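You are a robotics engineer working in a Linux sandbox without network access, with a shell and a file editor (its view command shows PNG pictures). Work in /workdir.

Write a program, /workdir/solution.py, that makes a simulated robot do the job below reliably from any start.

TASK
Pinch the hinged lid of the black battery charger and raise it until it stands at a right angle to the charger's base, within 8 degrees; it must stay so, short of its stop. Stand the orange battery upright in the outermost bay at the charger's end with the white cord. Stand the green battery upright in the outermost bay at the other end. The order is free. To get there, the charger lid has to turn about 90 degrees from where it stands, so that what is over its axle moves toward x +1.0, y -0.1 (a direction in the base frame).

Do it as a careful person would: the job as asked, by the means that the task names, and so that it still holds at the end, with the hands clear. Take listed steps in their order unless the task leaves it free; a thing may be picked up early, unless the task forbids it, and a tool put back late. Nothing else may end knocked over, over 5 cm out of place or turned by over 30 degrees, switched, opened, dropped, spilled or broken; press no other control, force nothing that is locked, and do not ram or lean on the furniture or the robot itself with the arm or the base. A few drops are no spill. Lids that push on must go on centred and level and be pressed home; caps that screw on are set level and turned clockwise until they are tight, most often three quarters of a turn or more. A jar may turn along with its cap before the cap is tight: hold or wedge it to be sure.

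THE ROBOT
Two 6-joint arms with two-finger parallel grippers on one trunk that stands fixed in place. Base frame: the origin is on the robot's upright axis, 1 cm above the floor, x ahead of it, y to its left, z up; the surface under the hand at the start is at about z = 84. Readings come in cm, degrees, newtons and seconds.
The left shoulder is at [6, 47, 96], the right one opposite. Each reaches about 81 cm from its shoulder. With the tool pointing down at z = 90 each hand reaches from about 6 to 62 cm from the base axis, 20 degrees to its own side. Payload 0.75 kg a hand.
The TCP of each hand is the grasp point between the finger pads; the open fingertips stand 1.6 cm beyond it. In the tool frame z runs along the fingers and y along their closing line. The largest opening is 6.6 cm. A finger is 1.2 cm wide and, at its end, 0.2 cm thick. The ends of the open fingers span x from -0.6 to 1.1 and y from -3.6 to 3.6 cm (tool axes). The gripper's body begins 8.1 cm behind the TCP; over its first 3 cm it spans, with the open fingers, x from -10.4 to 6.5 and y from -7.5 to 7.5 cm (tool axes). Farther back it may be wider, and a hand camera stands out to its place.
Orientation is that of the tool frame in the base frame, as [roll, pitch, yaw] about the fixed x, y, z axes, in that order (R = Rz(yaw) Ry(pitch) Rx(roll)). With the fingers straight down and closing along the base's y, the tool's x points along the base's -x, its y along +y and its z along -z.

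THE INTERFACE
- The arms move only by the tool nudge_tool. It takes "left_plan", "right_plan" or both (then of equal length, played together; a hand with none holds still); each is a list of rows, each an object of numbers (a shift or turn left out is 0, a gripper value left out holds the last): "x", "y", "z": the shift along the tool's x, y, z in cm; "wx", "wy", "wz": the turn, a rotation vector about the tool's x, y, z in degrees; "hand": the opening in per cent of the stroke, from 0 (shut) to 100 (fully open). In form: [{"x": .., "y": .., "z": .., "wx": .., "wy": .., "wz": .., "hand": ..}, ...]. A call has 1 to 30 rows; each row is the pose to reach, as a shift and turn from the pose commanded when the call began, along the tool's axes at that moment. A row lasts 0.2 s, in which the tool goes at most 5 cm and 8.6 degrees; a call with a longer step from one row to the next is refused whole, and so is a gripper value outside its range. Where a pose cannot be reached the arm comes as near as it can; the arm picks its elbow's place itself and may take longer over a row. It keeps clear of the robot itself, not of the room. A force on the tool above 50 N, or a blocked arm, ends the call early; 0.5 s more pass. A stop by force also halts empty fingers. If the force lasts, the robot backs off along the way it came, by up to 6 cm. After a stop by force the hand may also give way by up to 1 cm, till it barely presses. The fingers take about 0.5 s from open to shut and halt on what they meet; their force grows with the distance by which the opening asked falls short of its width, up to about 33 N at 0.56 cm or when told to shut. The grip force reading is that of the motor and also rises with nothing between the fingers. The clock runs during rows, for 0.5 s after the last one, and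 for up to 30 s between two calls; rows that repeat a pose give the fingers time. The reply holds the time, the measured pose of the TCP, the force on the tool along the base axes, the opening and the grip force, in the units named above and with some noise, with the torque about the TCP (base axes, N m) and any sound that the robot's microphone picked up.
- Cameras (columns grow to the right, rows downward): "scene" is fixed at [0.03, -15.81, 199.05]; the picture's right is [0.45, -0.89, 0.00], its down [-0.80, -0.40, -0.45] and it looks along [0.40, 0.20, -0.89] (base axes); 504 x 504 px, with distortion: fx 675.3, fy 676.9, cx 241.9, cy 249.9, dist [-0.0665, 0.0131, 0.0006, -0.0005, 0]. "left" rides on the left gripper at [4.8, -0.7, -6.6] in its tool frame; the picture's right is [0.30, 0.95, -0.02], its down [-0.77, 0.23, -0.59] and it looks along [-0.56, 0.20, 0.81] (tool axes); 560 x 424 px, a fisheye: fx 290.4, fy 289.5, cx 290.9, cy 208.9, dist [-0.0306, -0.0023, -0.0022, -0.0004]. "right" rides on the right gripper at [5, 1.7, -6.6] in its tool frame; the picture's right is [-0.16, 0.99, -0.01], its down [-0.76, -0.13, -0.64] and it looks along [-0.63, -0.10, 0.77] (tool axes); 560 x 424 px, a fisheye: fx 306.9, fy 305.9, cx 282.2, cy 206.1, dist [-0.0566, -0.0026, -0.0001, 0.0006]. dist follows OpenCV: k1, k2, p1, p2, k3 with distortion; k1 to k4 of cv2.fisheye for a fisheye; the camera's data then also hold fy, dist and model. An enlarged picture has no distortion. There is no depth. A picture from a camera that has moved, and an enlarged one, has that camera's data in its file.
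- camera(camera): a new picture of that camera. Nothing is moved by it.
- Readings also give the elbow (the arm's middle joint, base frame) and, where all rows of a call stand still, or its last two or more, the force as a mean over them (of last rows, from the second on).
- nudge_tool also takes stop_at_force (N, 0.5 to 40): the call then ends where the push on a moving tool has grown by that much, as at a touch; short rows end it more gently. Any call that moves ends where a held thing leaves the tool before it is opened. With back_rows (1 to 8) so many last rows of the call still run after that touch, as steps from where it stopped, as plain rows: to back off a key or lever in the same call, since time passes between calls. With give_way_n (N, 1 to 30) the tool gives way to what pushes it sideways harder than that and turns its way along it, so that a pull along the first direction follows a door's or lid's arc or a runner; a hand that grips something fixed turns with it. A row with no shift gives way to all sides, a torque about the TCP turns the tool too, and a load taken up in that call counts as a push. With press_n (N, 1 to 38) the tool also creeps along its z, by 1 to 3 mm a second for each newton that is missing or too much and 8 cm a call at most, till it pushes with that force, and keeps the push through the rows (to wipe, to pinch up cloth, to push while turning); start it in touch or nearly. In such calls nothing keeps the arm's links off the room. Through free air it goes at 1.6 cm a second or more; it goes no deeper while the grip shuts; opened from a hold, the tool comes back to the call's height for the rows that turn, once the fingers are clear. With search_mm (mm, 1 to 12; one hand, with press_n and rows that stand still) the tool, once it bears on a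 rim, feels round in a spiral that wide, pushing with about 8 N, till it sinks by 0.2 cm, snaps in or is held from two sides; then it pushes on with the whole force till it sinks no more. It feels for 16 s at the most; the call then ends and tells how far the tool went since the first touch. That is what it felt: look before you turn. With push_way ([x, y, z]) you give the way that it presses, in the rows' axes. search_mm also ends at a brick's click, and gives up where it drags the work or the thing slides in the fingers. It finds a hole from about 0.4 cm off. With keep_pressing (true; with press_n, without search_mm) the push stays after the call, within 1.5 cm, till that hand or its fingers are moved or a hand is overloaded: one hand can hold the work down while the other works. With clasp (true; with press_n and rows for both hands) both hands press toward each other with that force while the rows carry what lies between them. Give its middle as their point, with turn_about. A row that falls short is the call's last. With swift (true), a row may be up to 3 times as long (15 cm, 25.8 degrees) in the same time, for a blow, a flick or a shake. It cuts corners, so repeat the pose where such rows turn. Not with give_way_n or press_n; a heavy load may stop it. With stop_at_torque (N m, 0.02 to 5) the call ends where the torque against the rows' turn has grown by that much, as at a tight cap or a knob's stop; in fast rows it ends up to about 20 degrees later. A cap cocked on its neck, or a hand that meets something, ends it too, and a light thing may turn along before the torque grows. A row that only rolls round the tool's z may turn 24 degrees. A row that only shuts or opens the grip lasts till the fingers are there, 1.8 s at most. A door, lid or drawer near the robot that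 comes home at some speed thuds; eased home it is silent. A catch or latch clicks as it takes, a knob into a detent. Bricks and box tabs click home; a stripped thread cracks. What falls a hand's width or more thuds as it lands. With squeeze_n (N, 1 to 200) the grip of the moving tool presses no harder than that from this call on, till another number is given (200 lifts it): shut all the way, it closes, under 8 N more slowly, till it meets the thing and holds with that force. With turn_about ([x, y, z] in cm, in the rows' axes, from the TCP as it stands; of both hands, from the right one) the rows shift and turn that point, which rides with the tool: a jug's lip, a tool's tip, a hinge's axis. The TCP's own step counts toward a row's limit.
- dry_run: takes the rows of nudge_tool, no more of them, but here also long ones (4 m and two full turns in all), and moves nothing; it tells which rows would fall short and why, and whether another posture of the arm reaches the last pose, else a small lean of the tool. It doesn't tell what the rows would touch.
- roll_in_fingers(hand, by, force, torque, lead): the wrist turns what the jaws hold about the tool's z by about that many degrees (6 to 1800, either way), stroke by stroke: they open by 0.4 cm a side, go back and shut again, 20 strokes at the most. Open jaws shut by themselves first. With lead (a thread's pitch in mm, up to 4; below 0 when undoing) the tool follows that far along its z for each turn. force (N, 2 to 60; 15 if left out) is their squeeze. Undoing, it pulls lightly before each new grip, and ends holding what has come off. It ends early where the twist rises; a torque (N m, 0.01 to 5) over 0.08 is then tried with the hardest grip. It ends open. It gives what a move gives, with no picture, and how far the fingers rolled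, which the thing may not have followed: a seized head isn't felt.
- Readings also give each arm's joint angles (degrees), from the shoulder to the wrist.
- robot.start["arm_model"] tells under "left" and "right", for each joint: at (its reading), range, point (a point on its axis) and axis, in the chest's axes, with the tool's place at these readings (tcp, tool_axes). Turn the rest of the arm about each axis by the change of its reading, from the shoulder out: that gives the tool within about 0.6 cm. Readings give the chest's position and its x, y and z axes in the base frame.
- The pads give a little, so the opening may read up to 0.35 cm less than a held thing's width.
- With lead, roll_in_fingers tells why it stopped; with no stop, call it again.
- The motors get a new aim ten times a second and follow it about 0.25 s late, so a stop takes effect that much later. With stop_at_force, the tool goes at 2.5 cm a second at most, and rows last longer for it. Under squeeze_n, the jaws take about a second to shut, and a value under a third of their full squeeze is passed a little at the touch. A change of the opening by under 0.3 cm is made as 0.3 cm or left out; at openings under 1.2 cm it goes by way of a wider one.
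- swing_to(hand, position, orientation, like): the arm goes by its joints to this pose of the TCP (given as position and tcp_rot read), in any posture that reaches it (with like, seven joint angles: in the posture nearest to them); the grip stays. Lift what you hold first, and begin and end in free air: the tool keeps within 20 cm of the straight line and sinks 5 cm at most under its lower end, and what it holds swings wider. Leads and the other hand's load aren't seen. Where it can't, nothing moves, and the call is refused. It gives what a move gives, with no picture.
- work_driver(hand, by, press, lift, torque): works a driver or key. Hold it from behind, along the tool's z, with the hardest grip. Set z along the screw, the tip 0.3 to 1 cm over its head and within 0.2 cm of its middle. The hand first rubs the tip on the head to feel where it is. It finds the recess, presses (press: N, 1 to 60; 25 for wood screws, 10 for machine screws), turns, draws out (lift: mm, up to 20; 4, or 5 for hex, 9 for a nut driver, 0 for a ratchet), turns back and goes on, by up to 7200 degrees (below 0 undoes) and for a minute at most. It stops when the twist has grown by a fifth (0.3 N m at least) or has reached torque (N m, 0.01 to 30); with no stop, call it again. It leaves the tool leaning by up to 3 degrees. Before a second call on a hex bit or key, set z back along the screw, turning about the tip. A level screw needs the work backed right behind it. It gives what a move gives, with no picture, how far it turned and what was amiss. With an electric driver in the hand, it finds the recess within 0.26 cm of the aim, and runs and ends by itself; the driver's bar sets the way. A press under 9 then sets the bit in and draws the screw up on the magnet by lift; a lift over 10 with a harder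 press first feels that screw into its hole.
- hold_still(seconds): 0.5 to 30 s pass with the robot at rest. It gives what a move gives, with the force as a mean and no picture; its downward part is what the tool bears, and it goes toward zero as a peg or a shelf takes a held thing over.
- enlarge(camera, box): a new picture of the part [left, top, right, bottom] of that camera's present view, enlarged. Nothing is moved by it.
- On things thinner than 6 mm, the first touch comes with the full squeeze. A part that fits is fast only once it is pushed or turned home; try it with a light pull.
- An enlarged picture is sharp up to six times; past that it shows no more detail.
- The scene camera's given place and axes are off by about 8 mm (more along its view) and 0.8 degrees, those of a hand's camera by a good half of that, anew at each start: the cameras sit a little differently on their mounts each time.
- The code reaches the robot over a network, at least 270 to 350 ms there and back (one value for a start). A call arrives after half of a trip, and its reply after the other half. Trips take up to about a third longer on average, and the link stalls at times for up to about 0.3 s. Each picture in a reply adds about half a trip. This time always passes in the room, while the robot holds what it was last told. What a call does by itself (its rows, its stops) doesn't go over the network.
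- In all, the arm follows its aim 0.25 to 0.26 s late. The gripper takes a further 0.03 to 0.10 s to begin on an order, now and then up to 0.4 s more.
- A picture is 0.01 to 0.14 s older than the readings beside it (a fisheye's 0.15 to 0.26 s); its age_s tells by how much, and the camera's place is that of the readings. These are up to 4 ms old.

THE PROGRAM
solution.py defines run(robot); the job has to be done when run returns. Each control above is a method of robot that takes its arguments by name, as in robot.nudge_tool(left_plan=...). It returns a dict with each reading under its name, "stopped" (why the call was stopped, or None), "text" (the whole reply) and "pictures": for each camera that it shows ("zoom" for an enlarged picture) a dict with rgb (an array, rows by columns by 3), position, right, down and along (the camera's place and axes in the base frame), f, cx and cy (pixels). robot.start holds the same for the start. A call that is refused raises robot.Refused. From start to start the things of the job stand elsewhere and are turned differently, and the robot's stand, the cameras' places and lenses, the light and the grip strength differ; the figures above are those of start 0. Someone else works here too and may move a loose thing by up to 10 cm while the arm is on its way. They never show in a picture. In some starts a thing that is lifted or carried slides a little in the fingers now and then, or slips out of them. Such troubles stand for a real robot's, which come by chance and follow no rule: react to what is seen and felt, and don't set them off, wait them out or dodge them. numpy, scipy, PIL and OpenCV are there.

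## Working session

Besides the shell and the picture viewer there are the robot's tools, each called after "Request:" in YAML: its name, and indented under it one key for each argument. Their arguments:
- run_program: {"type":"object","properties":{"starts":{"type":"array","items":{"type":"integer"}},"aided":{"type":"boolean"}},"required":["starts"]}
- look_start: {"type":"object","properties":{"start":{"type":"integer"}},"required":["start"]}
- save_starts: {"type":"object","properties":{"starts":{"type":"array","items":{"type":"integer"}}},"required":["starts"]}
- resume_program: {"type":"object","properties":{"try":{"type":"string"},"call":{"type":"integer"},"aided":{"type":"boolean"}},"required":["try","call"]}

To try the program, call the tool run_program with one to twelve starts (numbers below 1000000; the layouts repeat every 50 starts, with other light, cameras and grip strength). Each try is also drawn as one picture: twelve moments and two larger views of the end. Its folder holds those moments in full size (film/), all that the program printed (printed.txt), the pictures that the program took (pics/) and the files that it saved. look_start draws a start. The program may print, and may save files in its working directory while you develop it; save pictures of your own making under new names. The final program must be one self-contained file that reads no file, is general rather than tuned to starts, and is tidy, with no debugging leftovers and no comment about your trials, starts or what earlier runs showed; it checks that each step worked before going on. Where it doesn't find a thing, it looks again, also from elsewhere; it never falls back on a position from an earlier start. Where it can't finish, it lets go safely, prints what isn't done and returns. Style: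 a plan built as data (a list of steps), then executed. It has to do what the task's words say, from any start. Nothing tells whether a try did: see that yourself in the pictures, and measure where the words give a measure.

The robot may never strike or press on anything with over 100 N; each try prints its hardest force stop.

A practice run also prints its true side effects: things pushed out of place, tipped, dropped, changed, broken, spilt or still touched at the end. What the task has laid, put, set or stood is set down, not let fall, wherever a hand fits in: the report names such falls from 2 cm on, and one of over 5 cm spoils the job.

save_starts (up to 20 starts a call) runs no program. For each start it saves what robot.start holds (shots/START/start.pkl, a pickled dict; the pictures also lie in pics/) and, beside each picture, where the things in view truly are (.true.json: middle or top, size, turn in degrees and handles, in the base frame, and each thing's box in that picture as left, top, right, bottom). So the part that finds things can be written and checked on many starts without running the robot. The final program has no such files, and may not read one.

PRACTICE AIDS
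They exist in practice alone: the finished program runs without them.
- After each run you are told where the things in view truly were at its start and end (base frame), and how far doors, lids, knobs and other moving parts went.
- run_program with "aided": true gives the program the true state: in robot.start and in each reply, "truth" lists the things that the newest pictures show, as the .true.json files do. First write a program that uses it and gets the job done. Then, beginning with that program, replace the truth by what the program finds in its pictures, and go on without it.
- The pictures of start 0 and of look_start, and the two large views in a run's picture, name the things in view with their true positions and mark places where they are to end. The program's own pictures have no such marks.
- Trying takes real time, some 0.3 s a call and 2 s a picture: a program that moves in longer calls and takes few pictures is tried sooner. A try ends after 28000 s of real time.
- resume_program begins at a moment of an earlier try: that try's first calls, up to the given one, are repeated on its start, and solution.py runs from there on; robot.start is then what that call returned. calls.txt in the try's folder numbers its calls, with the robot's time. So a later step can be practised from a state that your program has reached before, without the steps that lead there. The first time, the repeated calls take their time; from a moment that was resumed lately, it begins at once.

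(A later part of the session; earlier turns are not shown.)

```bash
cd /workdir && cat dev/job.py
```

```text
# ---------------------------------------------------------------- the job

OVERLOOK, SIDE_VIEW = (-23, 20, 28), (-12, 24, 22)

# A held battery over a bay: its foot's height over the deck, the shift by which it would miss
# the bay's mouth on its way down, that way, and its tilt.
Aim = namedtuple("Aim", "height miss down tilt")


class Job:
    """What is known of the things, and the skills that handle them.

    The charger's pose anchors all other poses: a hand learns where it is by looking at it.
    """

    def __init__(self, robot):
        readings = dict(robot.start)
        self.arms = [Arm(robot, name, readings) for name in ("left", "right")]
        self.scene = SceneCamera(robot)
        self.troubles = (Trouble, robot.Refused)
        self.charger, self.cord_side, self.lid = None, None, 0.0
        self.batteries, self.seats, self.least_tint = {}, {}, {}

    def other(self, arm):
        return self.arms[arm is self.arms[0]]

    def bay(self, colour):
        side = self.cord_side if colour == "orange" else -self.cord_side
        return self.charger @ frame((0, side * BAYS[-1], BAY_FLOOR))

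    def battery_points(self, without=None):
        return np.vstack([np.zeros((0, 3))] + [apply(pose, battery_wire())
                         for colour, pose in self.batteries.items() if colour != without])

    def obstacles(self, colour):
        """The charger's base, its posts and lid, the plug and what lies behind, the other battery."""
        case = np.vstack([wire(charger_shape(self.lid).solids),
                          apply(lid_turn(self.lid), lid_shape().rows[::4, :3])])
        behind = np.vstack([grid((1, 7, 0), (7, 13, 4.5), 1.5) * [1, self.cord_side, 1],
                            grid((7, -36, 0), (7, 36, 8), 2)])
        parts = case[case[:, 2] <= DECK], case[case[:, 2] > DECK], behind
        return [apply(self.charger, part) for part in parts] + [self.battery_points(colour)]

    # ------------------------------------------------------------ seeing

    def overlook(self, arm, charger, target=MIDDLE, eye=OVERLOOK):
        mirror = np.array([1, arm.side, 1])
        arm.move(charger @ arm.facing(mirror * eye, mirror * target), 4.0)

    def find_charger(self):
        for arm in self.arms:
            arm.is_at(arm.read_pose)
        self.park()
        for camera in (self.scene, *self.arms):
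            if camera is not self.scene:
                self.overlook(camera, frame((np.mean(AREA_X), 0, ROUGH_TABLE)))
            for guess in charger_candidates(camera.look(), charger_shape(self.lid))[:3]:
                picture = camera.look(apply(guess, MIDDLE), 14)
                pose = fit_charger(picture, guess, self.lid, NEAR)
                if pose is not None:
                    self.charger = levelled(picture, pose)
                    return
        raise Trouble("the charger is not in view")

    def sight(self, arm, spread, battery=None):
        """Looks at the charger, and a battery near it, to learn where the hand truly is."""
        if battery is None:
            picture = arm.look(apply(self.charger, (0, 0, 4 + self.lid / 45)), 10)
        else:
            ends = apply(self.charger, (-1, 0, 2)), apply(battery, 1.5 * EZ)
            picture = arm.look(np.mean(ends, axis=0), 6 + norm(ends[1] - ends[0]) / 2)
        other = self.other(arm)
        picture.block(other.solids(other.gap), other.pose, 0.25)
        hands = picture.blockers
        for pose in self.batteries.values():
            picture.block([BATTERY], pose, 0.1)
        pose = fit_charger(picture, self.charger, self.lid if battery is None else None, spread)
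        tool = None if pose is None else self.charger @ inv(pose) @ arm.pose
        if tool is None or norm((tool - arm.read_pose)[:, 3]) > 5.5:
            raise Trouble("the charger is not where it was")
        arm.is_at(tool)
        picture.pose, picture.blockers = arm.pose @ arm.mount, hands
        return picture

    def view_charger(self, eye=OVERLOOK):
        for arm in self.arms:
            self.overlook(arm, self.charger, eye=eye)
            arm.calibrate()
        return [self.sight(arm, ROUGH) for arm in self.arms]

    def find_cord(self, pictures):
        """Tells at which end the white cord crosses the charger's case."""
        def leftward(views):
            return sum(arm.side * cord_cover(view, self.charger, arm.side)
                       for arm, view in zip(self.arms, views))

        evidence = leftward(pictures)
        if abs(evidence) < 0.07:
            evidence += leftward(self.view_charger(SIDE_VIEW))
        self.cord_side = 1 if evidence > 0 else -1

    def survey(self):
        """Finds the charger, the angle of its lid, and which batteries stand in its bays."""
        pictures = None
        if self.charger is not None:
            with suppress(Trouble):
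                pictures = self.view_charger()
        if pictures is None:
            self.find_charger()
            pictures = self.view_charger()
        self.lid = lid_angle(pictures, self.charger)
        if self.cord_side is None:
            self.find_cord(pictures)
        for picture in pictures:
            picture.block(charger_shape(self.lid).solids, self.charger, 0.03)
        self.least_tint = {colour: least_tint(pictures, self.charger, colour) for colour in TINT_LIMITS}
        fits = [Fit(battery_shape(), pictures, self.charger @ frame((0, y, BAY_FLOOR)),
                    (0.1, 0.1, 0.5, 3, 3, 0), EZ).search(30, 4, 0.1) for y in BAYS]
        self.seats = {colour: pose for pose, support in sorted(fits, key=lambda fit: fit[1])
                      for colour in TINT_LIMITS
                      if support > 0.4 and self.has_colour(pictures, pose, colour)}
        self.batteries.update({colour: at_rest(pose) for colour, pose in self.seats.items()})

    def has_colour(self, pictures, battery, colour):
        return max(sleeve_tint(picture, battery, colour) for picture in pictures) > self.least_tint[colour]

    def lookouts(self, side):
        """Brings the cameras, one after the other, to where they see the table; yields their views."""
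        arms = sorted(self.arms, key=lambda arm: -arm.side * side)
        for targets, aside in (((MIDDLE, (-15, 13, 0)), 13), (((0, 22, 0), (-15, 28, 0)), 32)):
            for arm, target in product(arms, targets):
                self.overlook(arm, self.charger, target)
                yield arm, arm.look()
            self.park()
            for arm in arms:
                yield self.scene, self.scene.look(apply(self.charger, (-7, aside * arm.side, 0)), 20)

    def find_battery(self, colour):
        """Looks where the battery was last seen, and then all over the table."""
        if colour in self.seats:
            return True
        last = [self.batteries.pop(colour)] if colour in self.batteries else []
        best = 0.0
        for camera, view in self.lookouts(((last + [self.bay(colour)])[0] - self.charger)[1, 3]):
            guesses = [(None, pose) for pose in last if view.shows(apply(inv(view.pose) @ pose, [EZ]))[0]]
            for _, guess in distinct(guesses + battery_guesses(view, colour, self.charger), 3, 180):
                picture = camera.look(apply(guess, SLEEVE / 2 * EZ), 5)
                for score, pose in batteries_in(picture, colour, self.charger, self.least_tint[colour]):
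                    if score > best:
                        best, self.batteries[colour] = score, pose
                if best > 0.68:
                    return True
        return best > 0

    def fit_battery(self, colour, pictures, spreads):
        """The battery's pose in close pictures; a wider search counts only if it fits clearly better."""
        best, needed = None, 0.38
        for spread in spreads:
            pose, support = Fit(battery_shape(), pictures, self.batteries[colour], spread,
                                GRIP_HEIGHT * EZ).search(200, 10, 0.1)
            if support > needed and self.has_colour(pictures, pose, colour):
                best, needed = pose, support + 0.05
        if best is None:
            raise Trouble(f"the {colour} battery is not where it was")
        return best

    # ------------------------------------------------------------ the lid

    def lid_is_upright(self):
        return abs(self.lid - 90) < 4.5

    def raise_lid(self):
        """One hand steadies the light charger while the other pinches the lid and swings it up."""
        for colour in TINT_LIMITS:
            self.find_battery(colour)
        lifter, lift, holder, hold = choose_lid_grips(
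            self.arms, self.charger, self.cord_side, apply(inv(self.charger), self.battery_points()))
        self.overlook(lifter, self.charger)

        def steadying(back):
            return self.charger @ steadying_pose(holder, *hold, back)

        clear = holder.facing((raised(steadying(8), 6) @ holder.mount)[:3, 3],
                              apply(self.charger, 2 * MIDDLE))
        holder.move(clear)
        self.sight(holder, ROUGH)
        holder.move(steadying(3), 1.5)
        self.sight(holder, NEAR)
        holder.grip(0, 20)
        holder.move(raised(steadying(0), 0.4), 0.8)
        holder.settle(raised(steadying(0), 0.4), 0.2)
        holder.move(steadying(0), 0.5, learn=0)
        press = 2.0 * (0.55 * unit((holder.shoulder - self.charger[:3, 3]) * [1, 1, 0]) - EZ)
        holder.push(press)
        self.swing_lid(lifter, lift)
        holder.push(-press)
        holder.move(steadying(3), 1.0)
        holder.move(clear, gap=Arm.STROKE)

    def swing_lid(self, arm, angles):
        def pinching(lid, back=0):
            return self.charger @ backed(pinch_pose(arm, *angles, lid), back)

        self.sight(arm, NEAR)
        arm.move(pinching(self.lid, 6), gap=4.5)
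        self.sight(arm, ROUGH)
        arm.move(pinching(self.lid, 2.5), 1.5, gap=2.2)
        self.sight(arm, FINE)
        arm.move(pinching(self.lid), 0.8)
        arm.settle(pinching(self.lid))
        arm.grip(0, 6)
        if 0.3 < arm.gap < 0.9:
            goal = 90 + 0.5 * np.sign(90 - self.lid)
            arc = np.linspace(self.lid, goal, int(abs(goal - self.lid) / 2.5) + 2)[1:]
            for part in np.array_split(arc, len(arc) // 10 + 1):
                arm.follow([pinching(lid) for lid in part], learn=0.4)
                self.lid = part[-1]
        arm.grip(2.0)
        arm.lag = Arm.LAG.copy()
        arm.move(pinching(self.lid, 3), 0.6)
        arm.move(pinching(self.lid, 9), gap=Arm.STROKE)
        self.overlook(arm, self.charger)

    # ------------------------------------------------------------ the batteries

    def is_placed(self, colour):
        return colour in self.seats and norm((self.seats[colour] - self.bay(colour))[:, 3]) < 0.5

    def place(self, colour):
        """Stands the battery in its bay, or else lays it where the next attempt can take it up."""
        if abs(self.lid - 90) > 12:
            raise Trouble("the lid is in the way")
        if not self.find_battery(colour):
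            raise Trouble(f"the {colour} battery is not in view")
        planner = TransferPlanner(self.arms, self.charger, self.bay(colour), self.obstacles(colour))
        transfer = planner.plan(self.batteries[colour])
        arm, watcher = transfer.arm, self.other(transfer.arm)
        watcher.move(watcher.home, 4.0)
        self.pick(arm, colour, transfer)
        arm.carry(transfer.way)
        if transfer.to_bay:
            self.approach(arm, colour)
            self.insert(arm, colour)
        arm.release()

    def pick(self, arm, colour, transfer):
        upright = stands(self.batteries[colour])
        opening, tilt = (4.0, 3) if upright else (transfer.width + 1.7, 6)
        arm.move(raised(backed(self.batteries[colour] @ transfer.grip, 7), 4 if upright else 12))
        for back, step, spread in ((7, 3.0, 1.2), (3, 1.5, 0.5), (0, 0.8, 0.25)):
            battery = self.batteries[colour]
            arm.move(backed(battery @ transfer.grip, back), step, gap=opening if back < 7 else None)
            picture = arm.look(apply(battery, LENGTH / 2 * EZ), 4 + 2.5 * spread)
            picture.block(base_shape().solids, self.charger, -spread)
            seen = at_rest(self.fit_battery(colour, [picture], np.outer([1, 2], [spread] * 3 + [tilt, tilt, 0])))
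            error = frame(apply(battery - seen, GRIP_HEIGHT * EZ))
            if norm(error[:3, 3]) > 3:
                raise Trouble(f"the {colour} battery has moved")
            arm.is_at(error @ arm.pose)
            self.batteries[colour] = error @ seen
        arm.settle(self.batteries[colour] @ transfer.grip)
        arm.grip(0, 30)
        if abs(arm.gap + 0.1 - transfer.width) > 0.4:
            raise Trouble(f"the fingers missed the {colour} battery")
        arm.held, arm.trail = inv(transfer.grip), [arm.read_pose]

    def approach(self, arm, colour):
        """Brings the held battery over the deck, and the other hand to watch it from the side."""
        bay, watcher = self.bay(colour), self.other(arm)
        post = bay @ watcher.facing(np.array([-9, 20 * watcher.side, 12]), 3 * EZ)
        watcher.move(raised(backed(post, 5), 5), 4.0)
        self.measure(arm, colour, ROUGH)
        self.hover(arm, bay @ frame((-2, 0, 0)))
        watcher.move(post)
        self.measure(arm, colour, NEAR)

    def measure(self, arm, colour, spread):
        """Finds from both hands' cameras how the held battery hangs over the charger."""
        self.batteries[colour] = arm.pose @ arm.held
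        pictures = [self.sight(hand, spread, arm.pose @ arm.held) for hand in (arm, self.other(arm))]
        for picture in pictures:
            picture.block(base_shape().solids, self.charger, 0.03)
        self.batteries[colour] = arm.pose @ arm.held
        self.batteries[colour] = self.fit_battery(
            colour, pictures, ((0.3, 0.3, 0.3, 5, 5, 0), (0.6, 0.6, 1.2, 14, 14, 0)))
        arm.held = inv(arm.pose) @ self.batteries[colour]

    def aim(self, arm, bay):
        foot = (arm.pose @ arm.held)[:3, 3]
        down, way = arm.way_down(foot), apply(bay, (DECK - BAY_FLOOR) * EZ) - foot
        return Aim(-way[2], way + way[2] * down, down, angle((arm.pose @ arm.held)[:3, 2], EZ))

    def hover(self, arm, bay):
        """Brings the held battery upright over a place on the deck, rising first if it hangs low."""
        if self.aim(arm, bay).height < 0.6:
            arm.move(raised(arm.pose, HOVER - self.aim(arm, bay).height), 0.5)
        for _ in range(5):
            if self.aim(arm, bay).height < 0.6:
                arm.push(0.4 * EZ)
        battery, aim = arm.pose @ arm.held, self.aim(arm, bay)
        upright = about(battery[:3, 3], turn_onto(battery[:3, 2], EZ))
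        goal = frame(aim.miss + (aim.height - 1.0) * aim.down) @ upright @ arm.pose
        if angle(goal[:3, 2], -EZ) > 78:
            raise Trouble("the battery has turned in the fingers")
        arm.move(goal, 1.0)

    def creep(self, arm, bay, level):
        """Centres the held battery by small steps and sinks it to a level, or until it lands."""
        idle, lowest = 0.0, np.inf
        for _ in range(60):
            height, miss, down, _ = self.aim(arm, bay)
            centred = norm(miss) < 0.04 + 0.2 * max(height - max(level, 0.3), 0) or height < -0.2
            if height < lowest - 0.1:
                idle, lowest = 0.0, height
            if centred and height < level or idle > 0.75:
                return
            sink = 0.15 if centred or height < 0.08 else 0.0
            idle += sink * (height < 0.2)
            sideways = 0 if norm(miss) < 0.025 else np.clip(0.7 * norm(miss), 0.04, 0.15)
            arm.push(sideways * unit(miss) + sink * down)

    def align(self, arm, colour):
        """Brings the battery's foot just over the bay's mouth, as the cameras see it."""
        bay = self.bay(colour)
        for _ in range(4):
            aim = self.aim(arm, bay)
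            if aim.height < 0.15 or norm(aim.miss) > 0.8 or aim.tilt > 2.5:
                self.hover(arm, bay)
            self.creep(arm, bay, 0.7)
            self.measure(arm, colour, FINE)
            aim = self.aim(arm, bay)
            if norm(aim.miss) < (0.07 if aim.height > -0.2 else 0.3):
                return

    def insert(self, arm, colour):
        bay = self.bay(colour)
        for _ in range(5):
            self.align(arm, colour)
            self.creep(arm, bay, -0.35)
            for _ in range(4):
                self.measure(arm, colour, FINE)
                aim = self.aim(arm, bay)
                if aim.height > -0.2 or norm(aim.miss) > 0.5:
                    break
                if aim.height < -1.2:
                    return
                arm.move(raised(arm.pose, BAY_FLOOR - DECK - aim.height), 0.4, learn=0)
        raise Trouble(f"the {colour} battery does not go into its bay")

    # ------------------------------------------------------------ getting clear

    def take_back(self, arm):
        """Sets a held battery down where it was taken up, unless its foot is in a bay."""
        x, y, z = (inv(self.charger) @ arm.pose @ arm.held)[:3, 3]
        if abs(x) < 0.6 and abs(y) < 4.2 and z < DECK - 0.6:
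            return
        origin, *way = map(arm.as_true, arm.trail)
        sunk = self.charger[2, 3] - apply(origin @ arm.held, battery_wire())[:, 2].min()
        arm.carry([raised(arm.pose, HOVER), *way[::-1], raised(origin, max(sunk, 0))])

    def let_go(self):
        for arm in sorted(self.arms, key=lambda arm: -arm.pose[2, 3]):
            with suppress(*self.troubles):
                if arm.held is not None and arm.gap > 1.0:
                    self.take_back(arm)
            with suppress(*self.troubles):
                if arm.pose[2, 3] < ROUGH_TABLE + 19:
                    arm.release()
        with suppress(*self.troubles):
            self.park()

    def park(self):
        for arm in self.arms:
            arm.swing_home()
            arm.calibrate()


Step = namedtuple("Step", "goal action check arguments attempts")

PLAN = [
    Step("raise the lid to a right angle", Job.raise_lid, Job.lid_is_upright, (), 4),
    Step("stand the orange battery in the outer bay at the cord's end",
         Job.place, Job.is_placed, ("orange",), 8),
    Step("stand the green battery in the outer bay at the other end",
         Job.place, Job.is_placed, ("green",), 8),
]
FAILED_SURVEYS = 3


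def run(robot):
    """Looks, takes the first step of the plan that is still open, and looks again."""
    job, attempts, open_steps = Job(robot), Counter(), PLAN
    while attempts[None] < FAILED_SURVEYS:
        step = None
        try:
            job.survey()
            open_steps = [step for step in PLAN if not step.check(job, *step.arguments)]
            step = next((step for step in open_steps if attempts[step] < step.attempts), None)
            if step is None:
                break
            step.action(job, *step.arguments)
        except job.troubles as trouble:
            print("Trouble:", trouble)
            job.let_go()
        attempts[step] += 1
    job.let_go()
    for step in open_steps:
        print("Not done:", step.goal)
```

```bash
cd /workdir && cat dev/debug.py dev/show.py dev/ed.py
```

```text
import pickle, time, sys
np.set_printoptions(precision=2, suppress=True, linewidth=200)
LOG=[];TXT=open('trace.txt','w');STATE={}
def say(*a): print(*a,file=TXT,flush=True)
def pack(pic):
    if not hasattr(pic,'jpg'): pic.jpg=cv2.imencode('.jpg',pic.rgb,[1,97])[1]
    return dict(jpg=pic.jpg,position=pic.pose[:3,3],right=pic.pose[:3,0],down=pic.pose[:3,1],along=pic.pose[:3,2],f=pic.focal[0],fy=pic.focal[1],cx=pic.centre[0],cy=pic.centre[1],model=pic.lens,dist=pic.dist,blockers=[(s.points,m) for s,m in pic.blockers])
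_search=Fit.search
def search(self,*a):
    pose,sup=_search(self,*a)
    d=inv(self.pose)@pose
    LOG.append(dict(pics=[pack(p) for p,_ in self.views],rows=self.shape.rows.astype('f4'),solids=[s.points for s in self.shape.solids],guess=self.pose,pose=pose,sup=sup,spread=self.spread,pivot=self.pivot,args=a,by=sys._getframe(1).f_code.co_name))
    say('   fit#%d %s'%(len(LOG)-1,LOG[-1]['by']),apply(d,self.pivot)-self.pivot,turn_vector(d).round(1),'sup %.2f'%sup)
    return pose,sup
Fit.search=search
def wrap(cls,name,after):
    f=getattr(cls,name)
    def g(self,*a,**k):
        r=f(self,*a,**k);after(self,r,*a);return r
    setattr(cls,name,g)
def rel(j,b): b=inv(j.charger)@b;return '%s %s'%(b[:3,3],b[:3,2])
wrap(Job,'survey',lambda j,r:say('SURVEY t',j.arms[0].readings['t'],j.charger[:3,3],'yaw %.1f lid %.1f'%(heading(j.charger[:3,0]),j.lid),*[c+rel(j,b) for c,b in j.seats.items()],'cord',j.cord_side,np.array(list(j.least_tint.values()))) or STATE.update(job=j))
wrap(Job,'find_battery',lambda j,r,c:say('FOUND t',j.arms[0].readings['t'],c,r and rel(j,j.batteries[c])))
wrap(Job,'pick',lambda j,r,a,*_:say('PICKED',a.name,a.gap,a.joints(a.read_pose).round(0),a.offset))
wrap(TransferPlanner,'plan',lambda p,T,b:say('PLAN',T.arm.name,'cost %.2f'%T.cost,T.width,T.to_bay,T.grip[:3,2],rel(p,T.way[-1]@inv(T.grip))))
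def _m(j,r,a,c,*_):
    m=j.aim(a,j.bay(c))
    say(' MEASURE t',a.readings['t'],c,'h %.2f'%m.height,'miss',m.miss[:2].round(3)*10,'mm tilt %.1f'%m.tilt,'held',apply(a.held,GRIP_HEIGHT*EZ),a.held[:3,2],a.gap)
wrap(Job,'measure',_m)
def _s(j,r,a,*_):
    LOG[-1].update(arm=a.name,read=a.read_pose,true=a.pose,charger=j.charger,mount=a.mount,joints=a.readings[a.name+'_joint angles'],lid=j.lid)
    say('  sight',a.name,a.offset,turn_vector(a.skew).round(1))
wrap(Job,'sight',_s)
_bi=batteries_in
def batteries_in(p,c,ch,least):
    for s,b in _bi(p,c,ch,least):
        say('  cand %.2f'%s,c,(inv(ch)@b)[:3,3],b[:3,2],'tint %.2f'%sleeve_tint(p,b,c));yield s,b
_cc=cord_cover
def cord_cover(*a): r=_cc(*a);say('  cord',a[2],round(r,3));return r
_lg=Job.let_go
def lg(self):
    if sys.exc_info()[1]: say('TROUBLE t',self.arms[0].readings['t'],sys.exc_info()[1])
    _lg(self)
Job.let_go=lg
_creep=Job.creep
def creep(self,arm,bay,level):
    path=[];push=arm.push
    def p(*a): push(*a);h,m,_,_=self.aim(arm,bay);path.append('%.1f,%.1f,%.1f'%(m[0]*10,m[1]*10,h*10))
    arm.push=p
    try: _creep(self,arm,bay,level)
    finally: del arm.push
    say('  creep',level,len(path),' '.join(path))
Job.creep=creep
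_run=run
def run(robot):
    t=time.time()
    try: _run(robot)
    finally:
        j=STATE.get('job');print('lid %.1f'%j.lid if j else '','wall %d'%(time.time()-t))
        pickle.dump(LOG,open('log.pkl','wb'))
import sys; sys.path.insert(0,'/workdir/dev')
from util import *
g={};exec(''.join(open(f'/workdir/dev/{n}.py').read() for n in('vis','hand','find','arm','plan','job')),g); globals().update({k:v for k,v in g.items() if not k.startswith('__')})
def entry(e):
    sh=Shape();sh.rows=e['rows'].astype(float);sh.solids=[Solid(p) for p in e['solids']]
    return sh,[unpack(g,dict(d,rgb=cv2.imdecode(d['jpg'],1))) for d in e['pics']]
if __name__=='__main__':
    ims=[]
    for arg in sys.argv[3:]:
        run,ks=arg.split(':');L=log(run)
        for k in ks.split(','):
            e=L[int(k)];sh,ps=entry(e)
            for p in ps: ims.append(overlay(g,p,sh,e['pose']))
    sheet(ims,int(sys.argv[1]),size=int(sys.argv[2]))
def sub(f,a,b):
    s=open(f).read(); assert s.count(a)==1,(f,a,s.count(a)); open(f,'w').write(s.replace(a,b))
def cut(f,a,b,new):
    s=open(f).read(); i=s.index(a); j=s.index(b,i) if b else len(s); open(f,'w').write(s[:i]+new+s[j:])
```

Request:
run_program:
  starts: [3,15,17,20,14,23]

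```text
start 3: the program ran to its end; ended at 367 s after 213 calls; force stops 0; side effects: none; picture: runs/013_start3/film.png
truly, at the start (base frame, cm): charger lid middle [43.9, 7.9, 91.6], turned to -0.0 degrees (shut 0.0, open 100.0); rechargeable battery middle [27.9, 27.8, 86.9], turned 108.0 degrees; first charger bay top [42.9, 11.5, 85.6], turned -88.0 degrees; rechargeable battery middle [31.0, 6.3, 86.9], turned 163.0 degrees; fourth charger bay top [43.1, 4.3, 85.6], turned -88.0 degrees; battery charger cord middle [46.2, 3.3, 87.7]; battery charger middle [43.0, 7.9, 87.8], turned -88.0 degrees; battery charger plug middle [49.1, -2.0, 86.6], turned -89.0 degrees; torch crank middle [59.6, -5.9, 90.9], turned to 0.0 degrees (shut 0.0, open 360.0); linen napkin middle [62.6, 21.4, 84.5], its own corners [[48.4, 32.6, 84.5], [51.5, 7.3, 84.5], [76.7, 10.5, 84.5], [73.6, 35.3, 84.5]], 98% lying open; torch switch middle [62.6, -11.0, 89.2], slid to 0.0 (shut 0.0, open 0.8); dynamo torch middle [62.1, -8.2, 86.9], turned -79.0 degrees; soap flaker crank middle [59.2, -29.7, 94.2], turned to 0.0 degrees (shut 0.0, open 360.0)
truly, at the end (base frame, cm): charger lid middle [46.9, 8.0, 94.4], turned to 91.3 degrees (shut 0.0, open 100.0); rechargeable battery middle [43.0, 11.5, 88.1], turned 140.0 degrees; first charger bay top [43.0, 11.6, 85.6], turned -90.0 degrees; rechargeable battery middle [43.0, 4.4, 88.1], turned -168.0 degrees; fourth charger bay top [43.1, 4.4, 85.6], turned -90.0 degrees; first charger contact middle [46.1, 11.6, 95.4], slid to -0.0 (shut 0.0, open 0.4); second charger contact middle [46.1, 9.2, 95.4], slid to -0.0 (shut 0.0, open 0.4); third charger contact middle [46.2, 6.8, 95.4], slid to -0.0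 (shut 0.0, open 0.4); soap flaker crank middle [59.2, -29.7, 94.2], turned to 0.0 degrees (shut 0.0, open 360.0); fourth charger contact middle [46.2, 4.4, 95.4], slid to -0.0 (shut 0.0, open 0.4); battery charger middle [43.0, 8.0, 87.8], turned -90.0 degrees; battery charger cord middle [46.2, 3.3, 87.7]; battery charger plug middle [49.1, -2.0, 86.6], turned -89.0 degrees; linen napkin middle [62.6, 21.4, 84.5], its own corners [[48.4, 32.6, 84.5], [51.5, 7.3, 84.5], [76.7, 10.5, 84.5], [73.6, 35.3, 84.5]], 98% lying open; torch crank middle [59.6, -5.9, 90.9], turned to 0.0 degrees (shut 0.0, open 360.0); torch switch middle [62.6, -11.0, 89.2], slid to 0.0 (shut 0.0, open 0.8)
truly, parts that move: charger lid turns from 0 (shut) to 100 (open) degrees: -0 at the start, -0 to 91.3 on the way, 91.3 at the end; torch crank turns from 0 (shut) to 360 (open) degrees: 0 at the start, 0 to 0 on the way, 0 at the end; torch switch slides from 0 (shut) to 8 (open) mm: 0 at the start, 0 to 0 on the way, 0 at the end; soap flaker crank turns from 0 (shut) to 360 (open) degrees: 0 at the start, 0 to 0 on the way, 0 at the end; flake drawer slides from 0 (shut) to 80 (open) mm: 0 at the start, 0 to 0 on the way, 0 at the end; stain spray trigger turns from 0 (shut) to 18 (open) degrees: -0 at the start, -0 to -0 on the way, -0 at the end; first charger contact slides from 0 (shut) to 4 (open) mm: -0 at the start, -0 to -0 on the way, -0 at the end; second charger contact slides from 0 (shut) to 4 (open) mm: -0 at the start, -0 to -0 on the way, -0 at the end
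lid 90.9 wall 846

start 15: the program ran to its end; ended at 330 s after 185 calls; force stops 0; side effects: none; picture: runs/013_start15/film.png
truly, at the start (base frame, cm): charger lid middle [42.6, 2.3, 93.0], turned to -0.0 degrees (shut 0.0, open 100.0); rechargeable battery middle [32.3, 26.0, 88.4], turned 140.0 degrees; first charger bay top [41.6, 5.9, 87.0], turned -90.0 degrees; rechargeable battery middle [34.8, -1.7, 88.4], turned 102.0 degrees; battery charger cord middle [44.7, -2.3, 89.1]; battery charger middle [41.6, 2.3, 89.3], turned -90.0 degrees; battery charger plug middle [47.5, -7.7, 88.0], turned -90.0 degrees; torch crank middle [55.9, -6.0, 92.3], turned to 0.0 degrees (shut 0.0, open 360.0); torch switch middle [60.0, -10.3, 90.7], slid to 0.0 (shut 0.0, open 0.8); dynamo torch middle [58.9, -7.7, 88.3], turned -66.0 degrees; soap flaker crank middle [57.0, -35.7, 95.6], turned to 0.0 degrees (shut 0.0, open 360.0)
truly, at the end (base frame, cm): charger lid middle [45.4, 2.4, 95.8], turned to 91.5 degrees (shut 0.0, open 100.0); rechargeable battery middle [41.5, 6.1, 89.6], turned 125.0 degrees; first charger bay top [41.6, 6.0, 87.0], turned -90.0 degrees; rechargeable battery middle [41.7, -1.3, 89.6], turned 116.0 degrees; fourth charger bay top [41.6, -1.2, 87.0], turned -90.0 degrees; soap flaker crank middle [57.0, -35.7, 95.6], turned to 0.0 degrees (shut 0.0, open 360.0); first charger contact middle [44.7, 6.0, 96.8], slid to -0.0 (shut 0.0, open 0.4); second charger contact middle [44.7, 3.6, 96.8], slid to -0.0 (shut 0.0, open 0.4); battery charger plug middle [47.5, -7.7, 88.0], turned -90.0 degrees; fourth charger contact middle [44.7, -1.2, 96.8], slid to -0.0 (shut 0.0, open 0.4); third charger contact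 middle [44.7, 1.2, 96.8], slid to -0.0 (shut 0.0, open 0.4); battery charger middle [41.6, 2.4, 89.3], turned -90.0 degrees; battery charger cord middle [44.7, -2.3, 89.1]; torch crank middle [55.9, -6.0, 92.3], turned to 0.0 degrees (shut 0.0, open 360.0); flake drawer middle [64.8, -35.7, 88.6], slid to 0.0 (shut 0.0, open 8.0); torch switch middle [60.0, -10.3, 90.7], slid to 0.0 (shut 0.0, open 0.8)
truly, parts that move: charger lid turns from 0 (shut) to 100 (open) degrees: -0 at the start, -0 to 91.5 on the way, 91.5 at the end; torch crank turns from 0 (shut) to 360 (open) degrees: 0 at the start, 0 to 0 on the way, 0 at the end; torch switch slides from 0 (shut) to 8 (open) mm: 0 at the start, 0 to 0 on the way, 0 at the end; soap flaker crank turns from 0 (shut) to 360 (open) degrees: 0 at the start, 0 to 0 on the way, 0 at the end; flake drawer slides from 0 (shut) to 80 (open) mm: 0 at the start, 0 to 0 on the way, 0 at the end; first charger contact slides from 0 (shut) to 4 (open) mm: -0 at the start, -0 to -0 on the way, -0 at the end; third charger contact slides from 0 (shut) to 4 (open) mm: -0 at the start, -0 to -0 on the way, -0 at the end; fourth charger contact slides from 0 (shut) to 4 (open) mm: -0 at the start, -0 to -0 on the way, -0 at the end
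lid 90.8 wall 792

start 17: the program ran to its end; ended at 346 s after 185 calls; force stops 0; side effects: none; picture: runs/013_start17/film.png
truly, at the start (base frame, cm): charger lid middle [49.7, -4.3, 91.7], turned to -0.0 degrees (shut 0.0, open 100.0); rechargeable battery middle [37.0, 14.7, 87.0], turned 111.0 degrees; first charger bay top [49.0, -0.6, 85.7], turned -95.0 degrees; rechargeable battery middle [41.6, -17.1, 87.0], turned -119.0 degrees; fourth charger bay top [48.5, -7.8, 85.7], turned -95.0 degrees; battery charger cord middle [51.5, -8.6, 88.4]; battery charger plug middle [52.5, -13.9, 86.5], turned -98.0 degrees; battery charger middle [48.8, -4.2, 87.9], turned -95.0 degrees; torch crank middle [62.6, -14.5, 91.0], turned to 0.0 degrees (shut 0.0, open 360.0); torch switch middle [64.2, -20.2, 89.3], slid to 0.0 (shut 0.0, open 0.8); dynamo torch middle [64.4, -17.4, 87.0], turned -94.0 degrees; soap flaker crank middle [61.2, -43.2, 94.3], turned to 0.0 degrees (shut 0.0, open 360.0)
truly, at the end (base frame, cm): charger lid middle [52.6, -4.7, 94.5], turned to 90.1 degrees (shut 0.0, open 100.0); rechargeable battery middle [49.0, -0.8, 88.2], turned 136.0 degrees; first charger bay top [49.0, -0.9, 85.7], turned -93.0 degrees; rechargeable battery middle [48.6, -8.0, 88.2], turned -139.0 degrees; fourth charger bay top [48.7, -8.1, 85.7], turned -93.0 degrees; fourth charger contact middle [51.7, -8.2, 95.4], slid to -0.0 (shut 0.0, open 0.4); battery charger plug middle [54.4, -15.4, 86.5], turned -100.0 degrees; soap flaker crank middle [61.2, -43.2, 94.3], turned to 0.0 degrees (shut 0.0, open 360.0); third charger contact middle [51.8, -5.8, 95.4], slid to -0.0 (shut 0.0, open 0.4); battery charger cord middle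 [51.6, -9.5, 87.0]; second charger contact middle [51.9, -3.4, 95.4], slid to -0.0 (shut 0.0, open 0.4); battery charger middle [48.8, -4.5, 87.9], turned -93.0 degrees; first charger contact middle [52.1, -1.0, 95.4], slid to -0.0 (shut 0.0, open 0.4); torch switch middle [64.2, -20.2, 89.3], slid to 0.0 (shut 0.0, open 0.8); torch crank middle [62.6, -14.5, 91.0], turned to 0.0 degrees (shut 0.0, open 360.0); dynamo torch middle [64.4, -17.4, 87.0], turned -94.0 degrees
truly, parts that move: charger lid turns from 0 (shut) to 100 (open) degrees: -0 at the start, -0 to 90.3 on the way, 90.1 at the end; torch crank turns from 0 (shut) to 360 (open) degrees: 0 at the start, 0 to 0 on the way, 0 at the end; torch switch slides from 0 (shut) to 8 (open) mm: 0 at the start, 0 to 0 on the way, 0 at the end; soap flaker crank turns from 0 (shut) to 360 (open) degrees: 0 at the start, 0 to 0 on the way, 0 at the end; grater drum turns from 0 (shut) to 360 (open) degrees: 0 at the start, 0 to 0 on the way, 0 at the end; flake drawer slides from 0 (shut) to 80 (open) mm: 0 at the start, 0 to 0 on the way, 0 at the end; fourth charger contact slides from 0 (shut) to 4 (open) mm: -0 at the start, -0 to -0 on the way, -0 at the end; third charger contact slides from 0 (shut) to 4 (open) mm: -0 at the start, -0 to -0 on the way, -0 at the end
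lid 90.1 wall 965

start 20: the program ran to its end; ended at 616 s after 354 calls; force stops 0; side effects: none; picture: runs/013_start20/film.png
truly, at the start (base frame, cm): charger lid middle [45.9, 4.1, 93.0], turned to -0.0 degrees (shut 0.0, open 100.0); rechargeable battery middle [31.0, 21.0, 88.3], turned -26.0 degrees; first charger bay top [45.1, 7.7, 87.0], turned -93.0 degrees; rechargeable battery middle [39.4, -16.8, 88.3], turned -170.0 degrees; fourth charger bay top [44.8, 0.6, 87.0], turned -93.0 degrees; battery charger middle [45.0, 4.2, 89.2], turned -93.0 degrees; battery charger plug middle [45.3, -6.4, 88.0], turned -126.0 degrees; battery charger cord middle [47.0, 0.3, 89.6]; torch crank middle [58.7, -7.7, 92.2], turned to 0.0 degrees (shut 0.0, open 360.0); linen napkin middle [65.5, 16.2, 85.9], its own corners [[52.2, 28.4, 85.8], [53.4, 2.9, 85.8], [78.8, 4.3, 85.8], [77.4, 29.3, 85.8]], 98% lying open; torch switch middle [63.8, -10.8, 90.6], slid to 0.0 (shut 0.0, open 0.8); dynamo torch middle [62.0, -8.6, 88.3], turned -52.0 degrees; soap flaker crank middle [58.5, -34.5, 95.6], turned to 0.0 degrees (shut 0.0, open 360.0)
truly, at the end (base frame, cm): charger lid middle [52.6, 4.0, 95.8], turned to 91.3 degrees (shut 0.0, open 100.0); rechargeable battery middle [48.3, 7.2, 89.5], turned -1.0 degrees; first charger bay top [48.4, 7.2, 87.0], turned -84.0 degrees; rechargeable battery middle [49.1, -0.1, 89.5], turned 180.0 degrees; fourth charger bay top [49.2, 0.0, 87.0], turned -84.0 degrees; soap flaker crank middle [58.5, -34.5, 95.6], turned to 0.0 degrees (shut 0.0, open 360.0); first charger contact middle [51.5, 7.5, 96.7], slid to -0.0 (shut 0.0, open 0.4); second charger contact middle [51.7, 5.1,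 96.7], slid to -0.0 (shut 0.0, open 0.4); battery charger plug middle [51.4, -8.6, 87.9], turned -116.0 degrees; third charger contact middle [52.0, 2.7, 96.7], slid to -0.0 (shut 0.0, open 0.4); battery charger middle [48.8, 3.6, 89.2], turned -84.0 degrees; fourth charger contact middle [52.3, 0.4, 96.7], slid to -0.0 (shut 0.0, open 0.4); torch crank middle [58.7, -7.7, 92.2], turned to 0.0 degrees (shut 0.0, open 360.0); flake drawer middle [66.3, -34.9, 88.5], slid to 0.0 (shut 0.0, open 8.0); battery charger cord middle [52.8, -0.2, 89.5]
truly, parts that move: charger lid turns from 0 (shut) to 100 (open) degrees: -0 at the start, -0 to 91.6 on the way, 91.3 at the end; torch crank turns from 0 (shut) to 360 (open) degrees: 0 at the start, 0 to 0 on the way, 0 at the end; torch switch slides from 0 (shut) to 8 (open) mm: 0 at the start, 0 to 0 on the way, 0 at the end; soap flaker crank turns from 0 (shut) to 360 (open) degrees: 0 at the start, 0 to 0 on the way, 0 at the end; flake drawer slides from 0 (shut) to 80 (open) mm: 0 at the start, 0 to 0 on the way, 0 at the end; second charger contact slides from 0 (shut) to 4 (open) mm: -0 at the start, -0 to -0 on the way, -0 at the end; stain spray trigger turns from 0 (shut) to 18 (open) degrees: -0 at the start, -0 to -0 on the way, -0 at the end; first charger contact slides from 0 (shut) to 4 (open) mm: -0 at the start, -0 to -0 on the way, -0 at the end
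Trouble: the charger is not where it was
Trouble: the charger is not where it was
Trouble: the charger is not where it was
lid 91.6 wall 1624

start 14: the program ran to its end; ended at 403 s after 243 calls; force stops 0; side effects: none; picture: runs/013_start14/film.png
truly, at the start (base frame, cm): charger lid middle [44.7, 4.3, 92.9], turned to -0.0 degrees (shut 0.0, open 100.0); rechargeable battery middle [41.2, 13.2, 88.2], turned -159.0 degrees; first charger bay top [43.9, 8.0, 86.9], turned -93.0 degrees; rechargeable battery middle [39.3, -20.2, 88.2], turned -14.0 degrees; fourth charger bay top [43.6, 0.8, 86.9], turned -93.0 degrees; battery charger middle [43.7, 4.4, 89.1], turned -93.0 degrees; battery charger cord middle [46.6, -0.4, 88.9]; battery charger plug middle [49.1, -5.9, 87.8], turned -93.0 degrees; torch crank middle [58.0, -4.3, 92.1], turned to 0.0 degrees (shut 0.0, open 360.0); torch switch middle [61.0, -9.4, 90.5], slid to 0.0 (shut 0.0, open 0.8); dynamo torch middle [60.5, -6.6, 88.2], turned -79.0 degrees
truly, at the end (base frame, cm): charger lid middle [47.5, 3.9, 95.6], turned to 89.1 degrees (shut 0.0, open 100.0); rechargeable battery middle [43.8, 7.6, 89.4], turned -126.0 degrees; first charger bay top [43.9, 7.6, 86.9], turned -91.0 degrees; rechargeable battery middle [43.7, 0.3, 89.4], turned -19.0 degrees; fourth charger bay top [43.8, 0.4, 86.9], turned -91.0 degrees; soap flaker crank middle [57.2, -34.3, 95.5], turned to 0.0 degrees (shut 0.0, open 360.0); first charger contact middle [46.8, 7.5, 96.6], slid to -0.0 (shut 0.0, open 0.4); second charger contact middle [46.8, 5.1, 96.6], slid to -0.0 (shut 0.0, open 0.4); third charger contact middle [46.8, 2.7, 96.6], slid to -0.0 (shut 0.0, open 0.4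); battery charger middle [43.8, 4.0, 89.1], turned -91.0 degrees; fourth charger contact middle [46.7, 0.3, 96.6], slid to -0.0 (shut 0.0, open 0.4); battery charger plug middle [49.9, -5.9, 87.8], turned -90.0 degrees; battery charger cord middle [46.9, -0.7, 88.7]; flake drawer middle [65.0, -34.7, 88.4], slid to 0.0 (shut 0.0, open 8.0); torch switch middle [61.0, -9.4, 90.5], slid to 0.0 (shut 0.0, open 0.8); torch crank middle [58.0, -4.3, 92.1], turned to 0.0 degrees (shut 0.0, open 360.0)
truly, parts that move: charger lid turns from 0 (shut) to 100 (open) degrees: -0 at the start, -0 to 89.2 on the way, 89.1 at the end; torch crank turns from 0 (shut) to 360 (open) degrees: 0 at the start, 0 to 0 on the way, 0 at the end; torch switch slides from 0 (shut) to 8 (open) mm: 0 at the start, 0 to 0 on the way, 0 at the end; flake drawer slides from 0 (shut) to 80 (open) mm: 0 at the start, 0 to 0 on the way, 0 at the end; soap flaker crank turns from 0 (shut) to 360 (open) degrees: 0 at the start, 0 to 0 on the way, 0 at the end; first charger contact slides from 0 (shut) to 4 (open) mm: -0 at the start, -0 to -0 on the way, -0 at the end; third charger contact slides from 0 (shut) to 4 (open) mm: -0 at the start, -0 to -0 on the way, -0 at the end; fourth charger contact slides from 0 (shut) to 4 (open) mm: -0 at the start, -0 to -0 on the way, -0 at the end
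lid 89.8 wall 1063

start 23: the program ran to its end; ended at 344 s after 194 calls; force stops 0; side effects: none; picture: runs/013_start23/film.png
truly, at the start (base frame, cm): charger lid middle [51.1, -5.8, 92.3], turned to -0.0 degrees (shut 0.0, open 100.0); rechargeable battery middle [42.1, 8.9, 87.7], turned 164.0 degrees; first charger bay top [50.5, -2.1, 86.3], turned -96.0 degrees; rechargeable battery middle [44.1, -17.0, 87.7], turned -76.0 degrees; fourth charger bay top [49.8, -9.3, 86.3], turned -96.0 degrees; battery charger middle [50.2, -5.7, 88.6], turned -96.0 degrees; battery charger cord middle [52.7, -10.7, 88.4]; battery charger plug middle [54.9, -16.3, 87.3], turned -97.0 degrees; torch crank middle [65.2, -17.9, 91.6], turned to 0.0 degrees (shut 0.0, open 360.0)
truly, at the end (base frame, cm): charger lid middle [54.1, -6.1, 95.1], turned to 90.0 degrees (shut 0.0, open 100.0); rechargeable battery middle [50.7, -2.2, 88.9], turned 154.0 degrees; first charger bay top [50.7, -2.2, 86.3], turned -96.0 degrees; rechargeable battery middle [50.0, -9.3, 88.9], turned -85.0 degrees; fourth charger bay top [50.0, -9.3, 86.3], turned -96.0 degrees; fourth charger contact middle [53.0, -9.6, 96.1], slid to -0.0 (shut 0.0, open 0.4); battery charger plug middle [55.2, -16.6, 87.3], turned -99.0 degrees; third charger contact middle [53.2, -7.2, 96.1], slid to -0.0 (shut 0.0, open 0.4); battery charger cord middle [52.9, -10.7, 88.2]; soap flaker crank middle [61.1, -45.2, 94.9], turned to 0.0 degrees (shut 0.0, open 360.0); second charger contact middle [53.5, -4.9, 96.1], slid to -0.0 (shut 0.0, open 0.4); battery charger middle [50.3, -5.7, 88.6], turned -96.0 degrees; first charger contact middle [53.7, -2.5, 96.1], slid to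 -0.0 (shut 0.0, open 0.4); torch switch middle [65.4, -23.8, 90.0], slid to 0.0 (shut 0.0, open 0.8); torch crank middle [65.2, -17.9, 91.6], turned to 0.0 degrees (shut 0.0, open 360.0); dynamo torch middle [66.3, -21.1, 87.6], turned -108.0 degrees
truly, parts that move: charger lid turns from 0 (shut) to 100 (open) degrees: -0 at the start, -0 to 90.1 on the way, 90 at the end; torch crank turns from 0 (shut) to 360 (open) degrees: 0 at the start, 0 to 0 on the way, 0 at the end; soap flaker crank turns from 0 (shut) to 360 (open) degrees: 0 at the start, 0 to 0 on the way, 0 at the end; torch switch slides from 0 (shut) to 8 (open) mm: 0 at the start, 0 to 0 on the way, 0 at the end; stain spray trigger turns from 0 (shut) to 18 (open) degrees: -0 at the start, -0 to -0 on the way, -0 at the end; first charger contact slides from 0 (shut) to 4 (open) mm: -0 at the start, -0 to -0 on the way, -0 at the end; second charger contact slides from 0 (shut) to 4 (open) mm: -0 at the start, -0 to -0 on the way, -0 at the end; third charger contact slides from 0 (shut) to 4 (open) mm: -0 at the start, -0 to -0 on the way, -0 at the end
lid 90.5 wall 877
```

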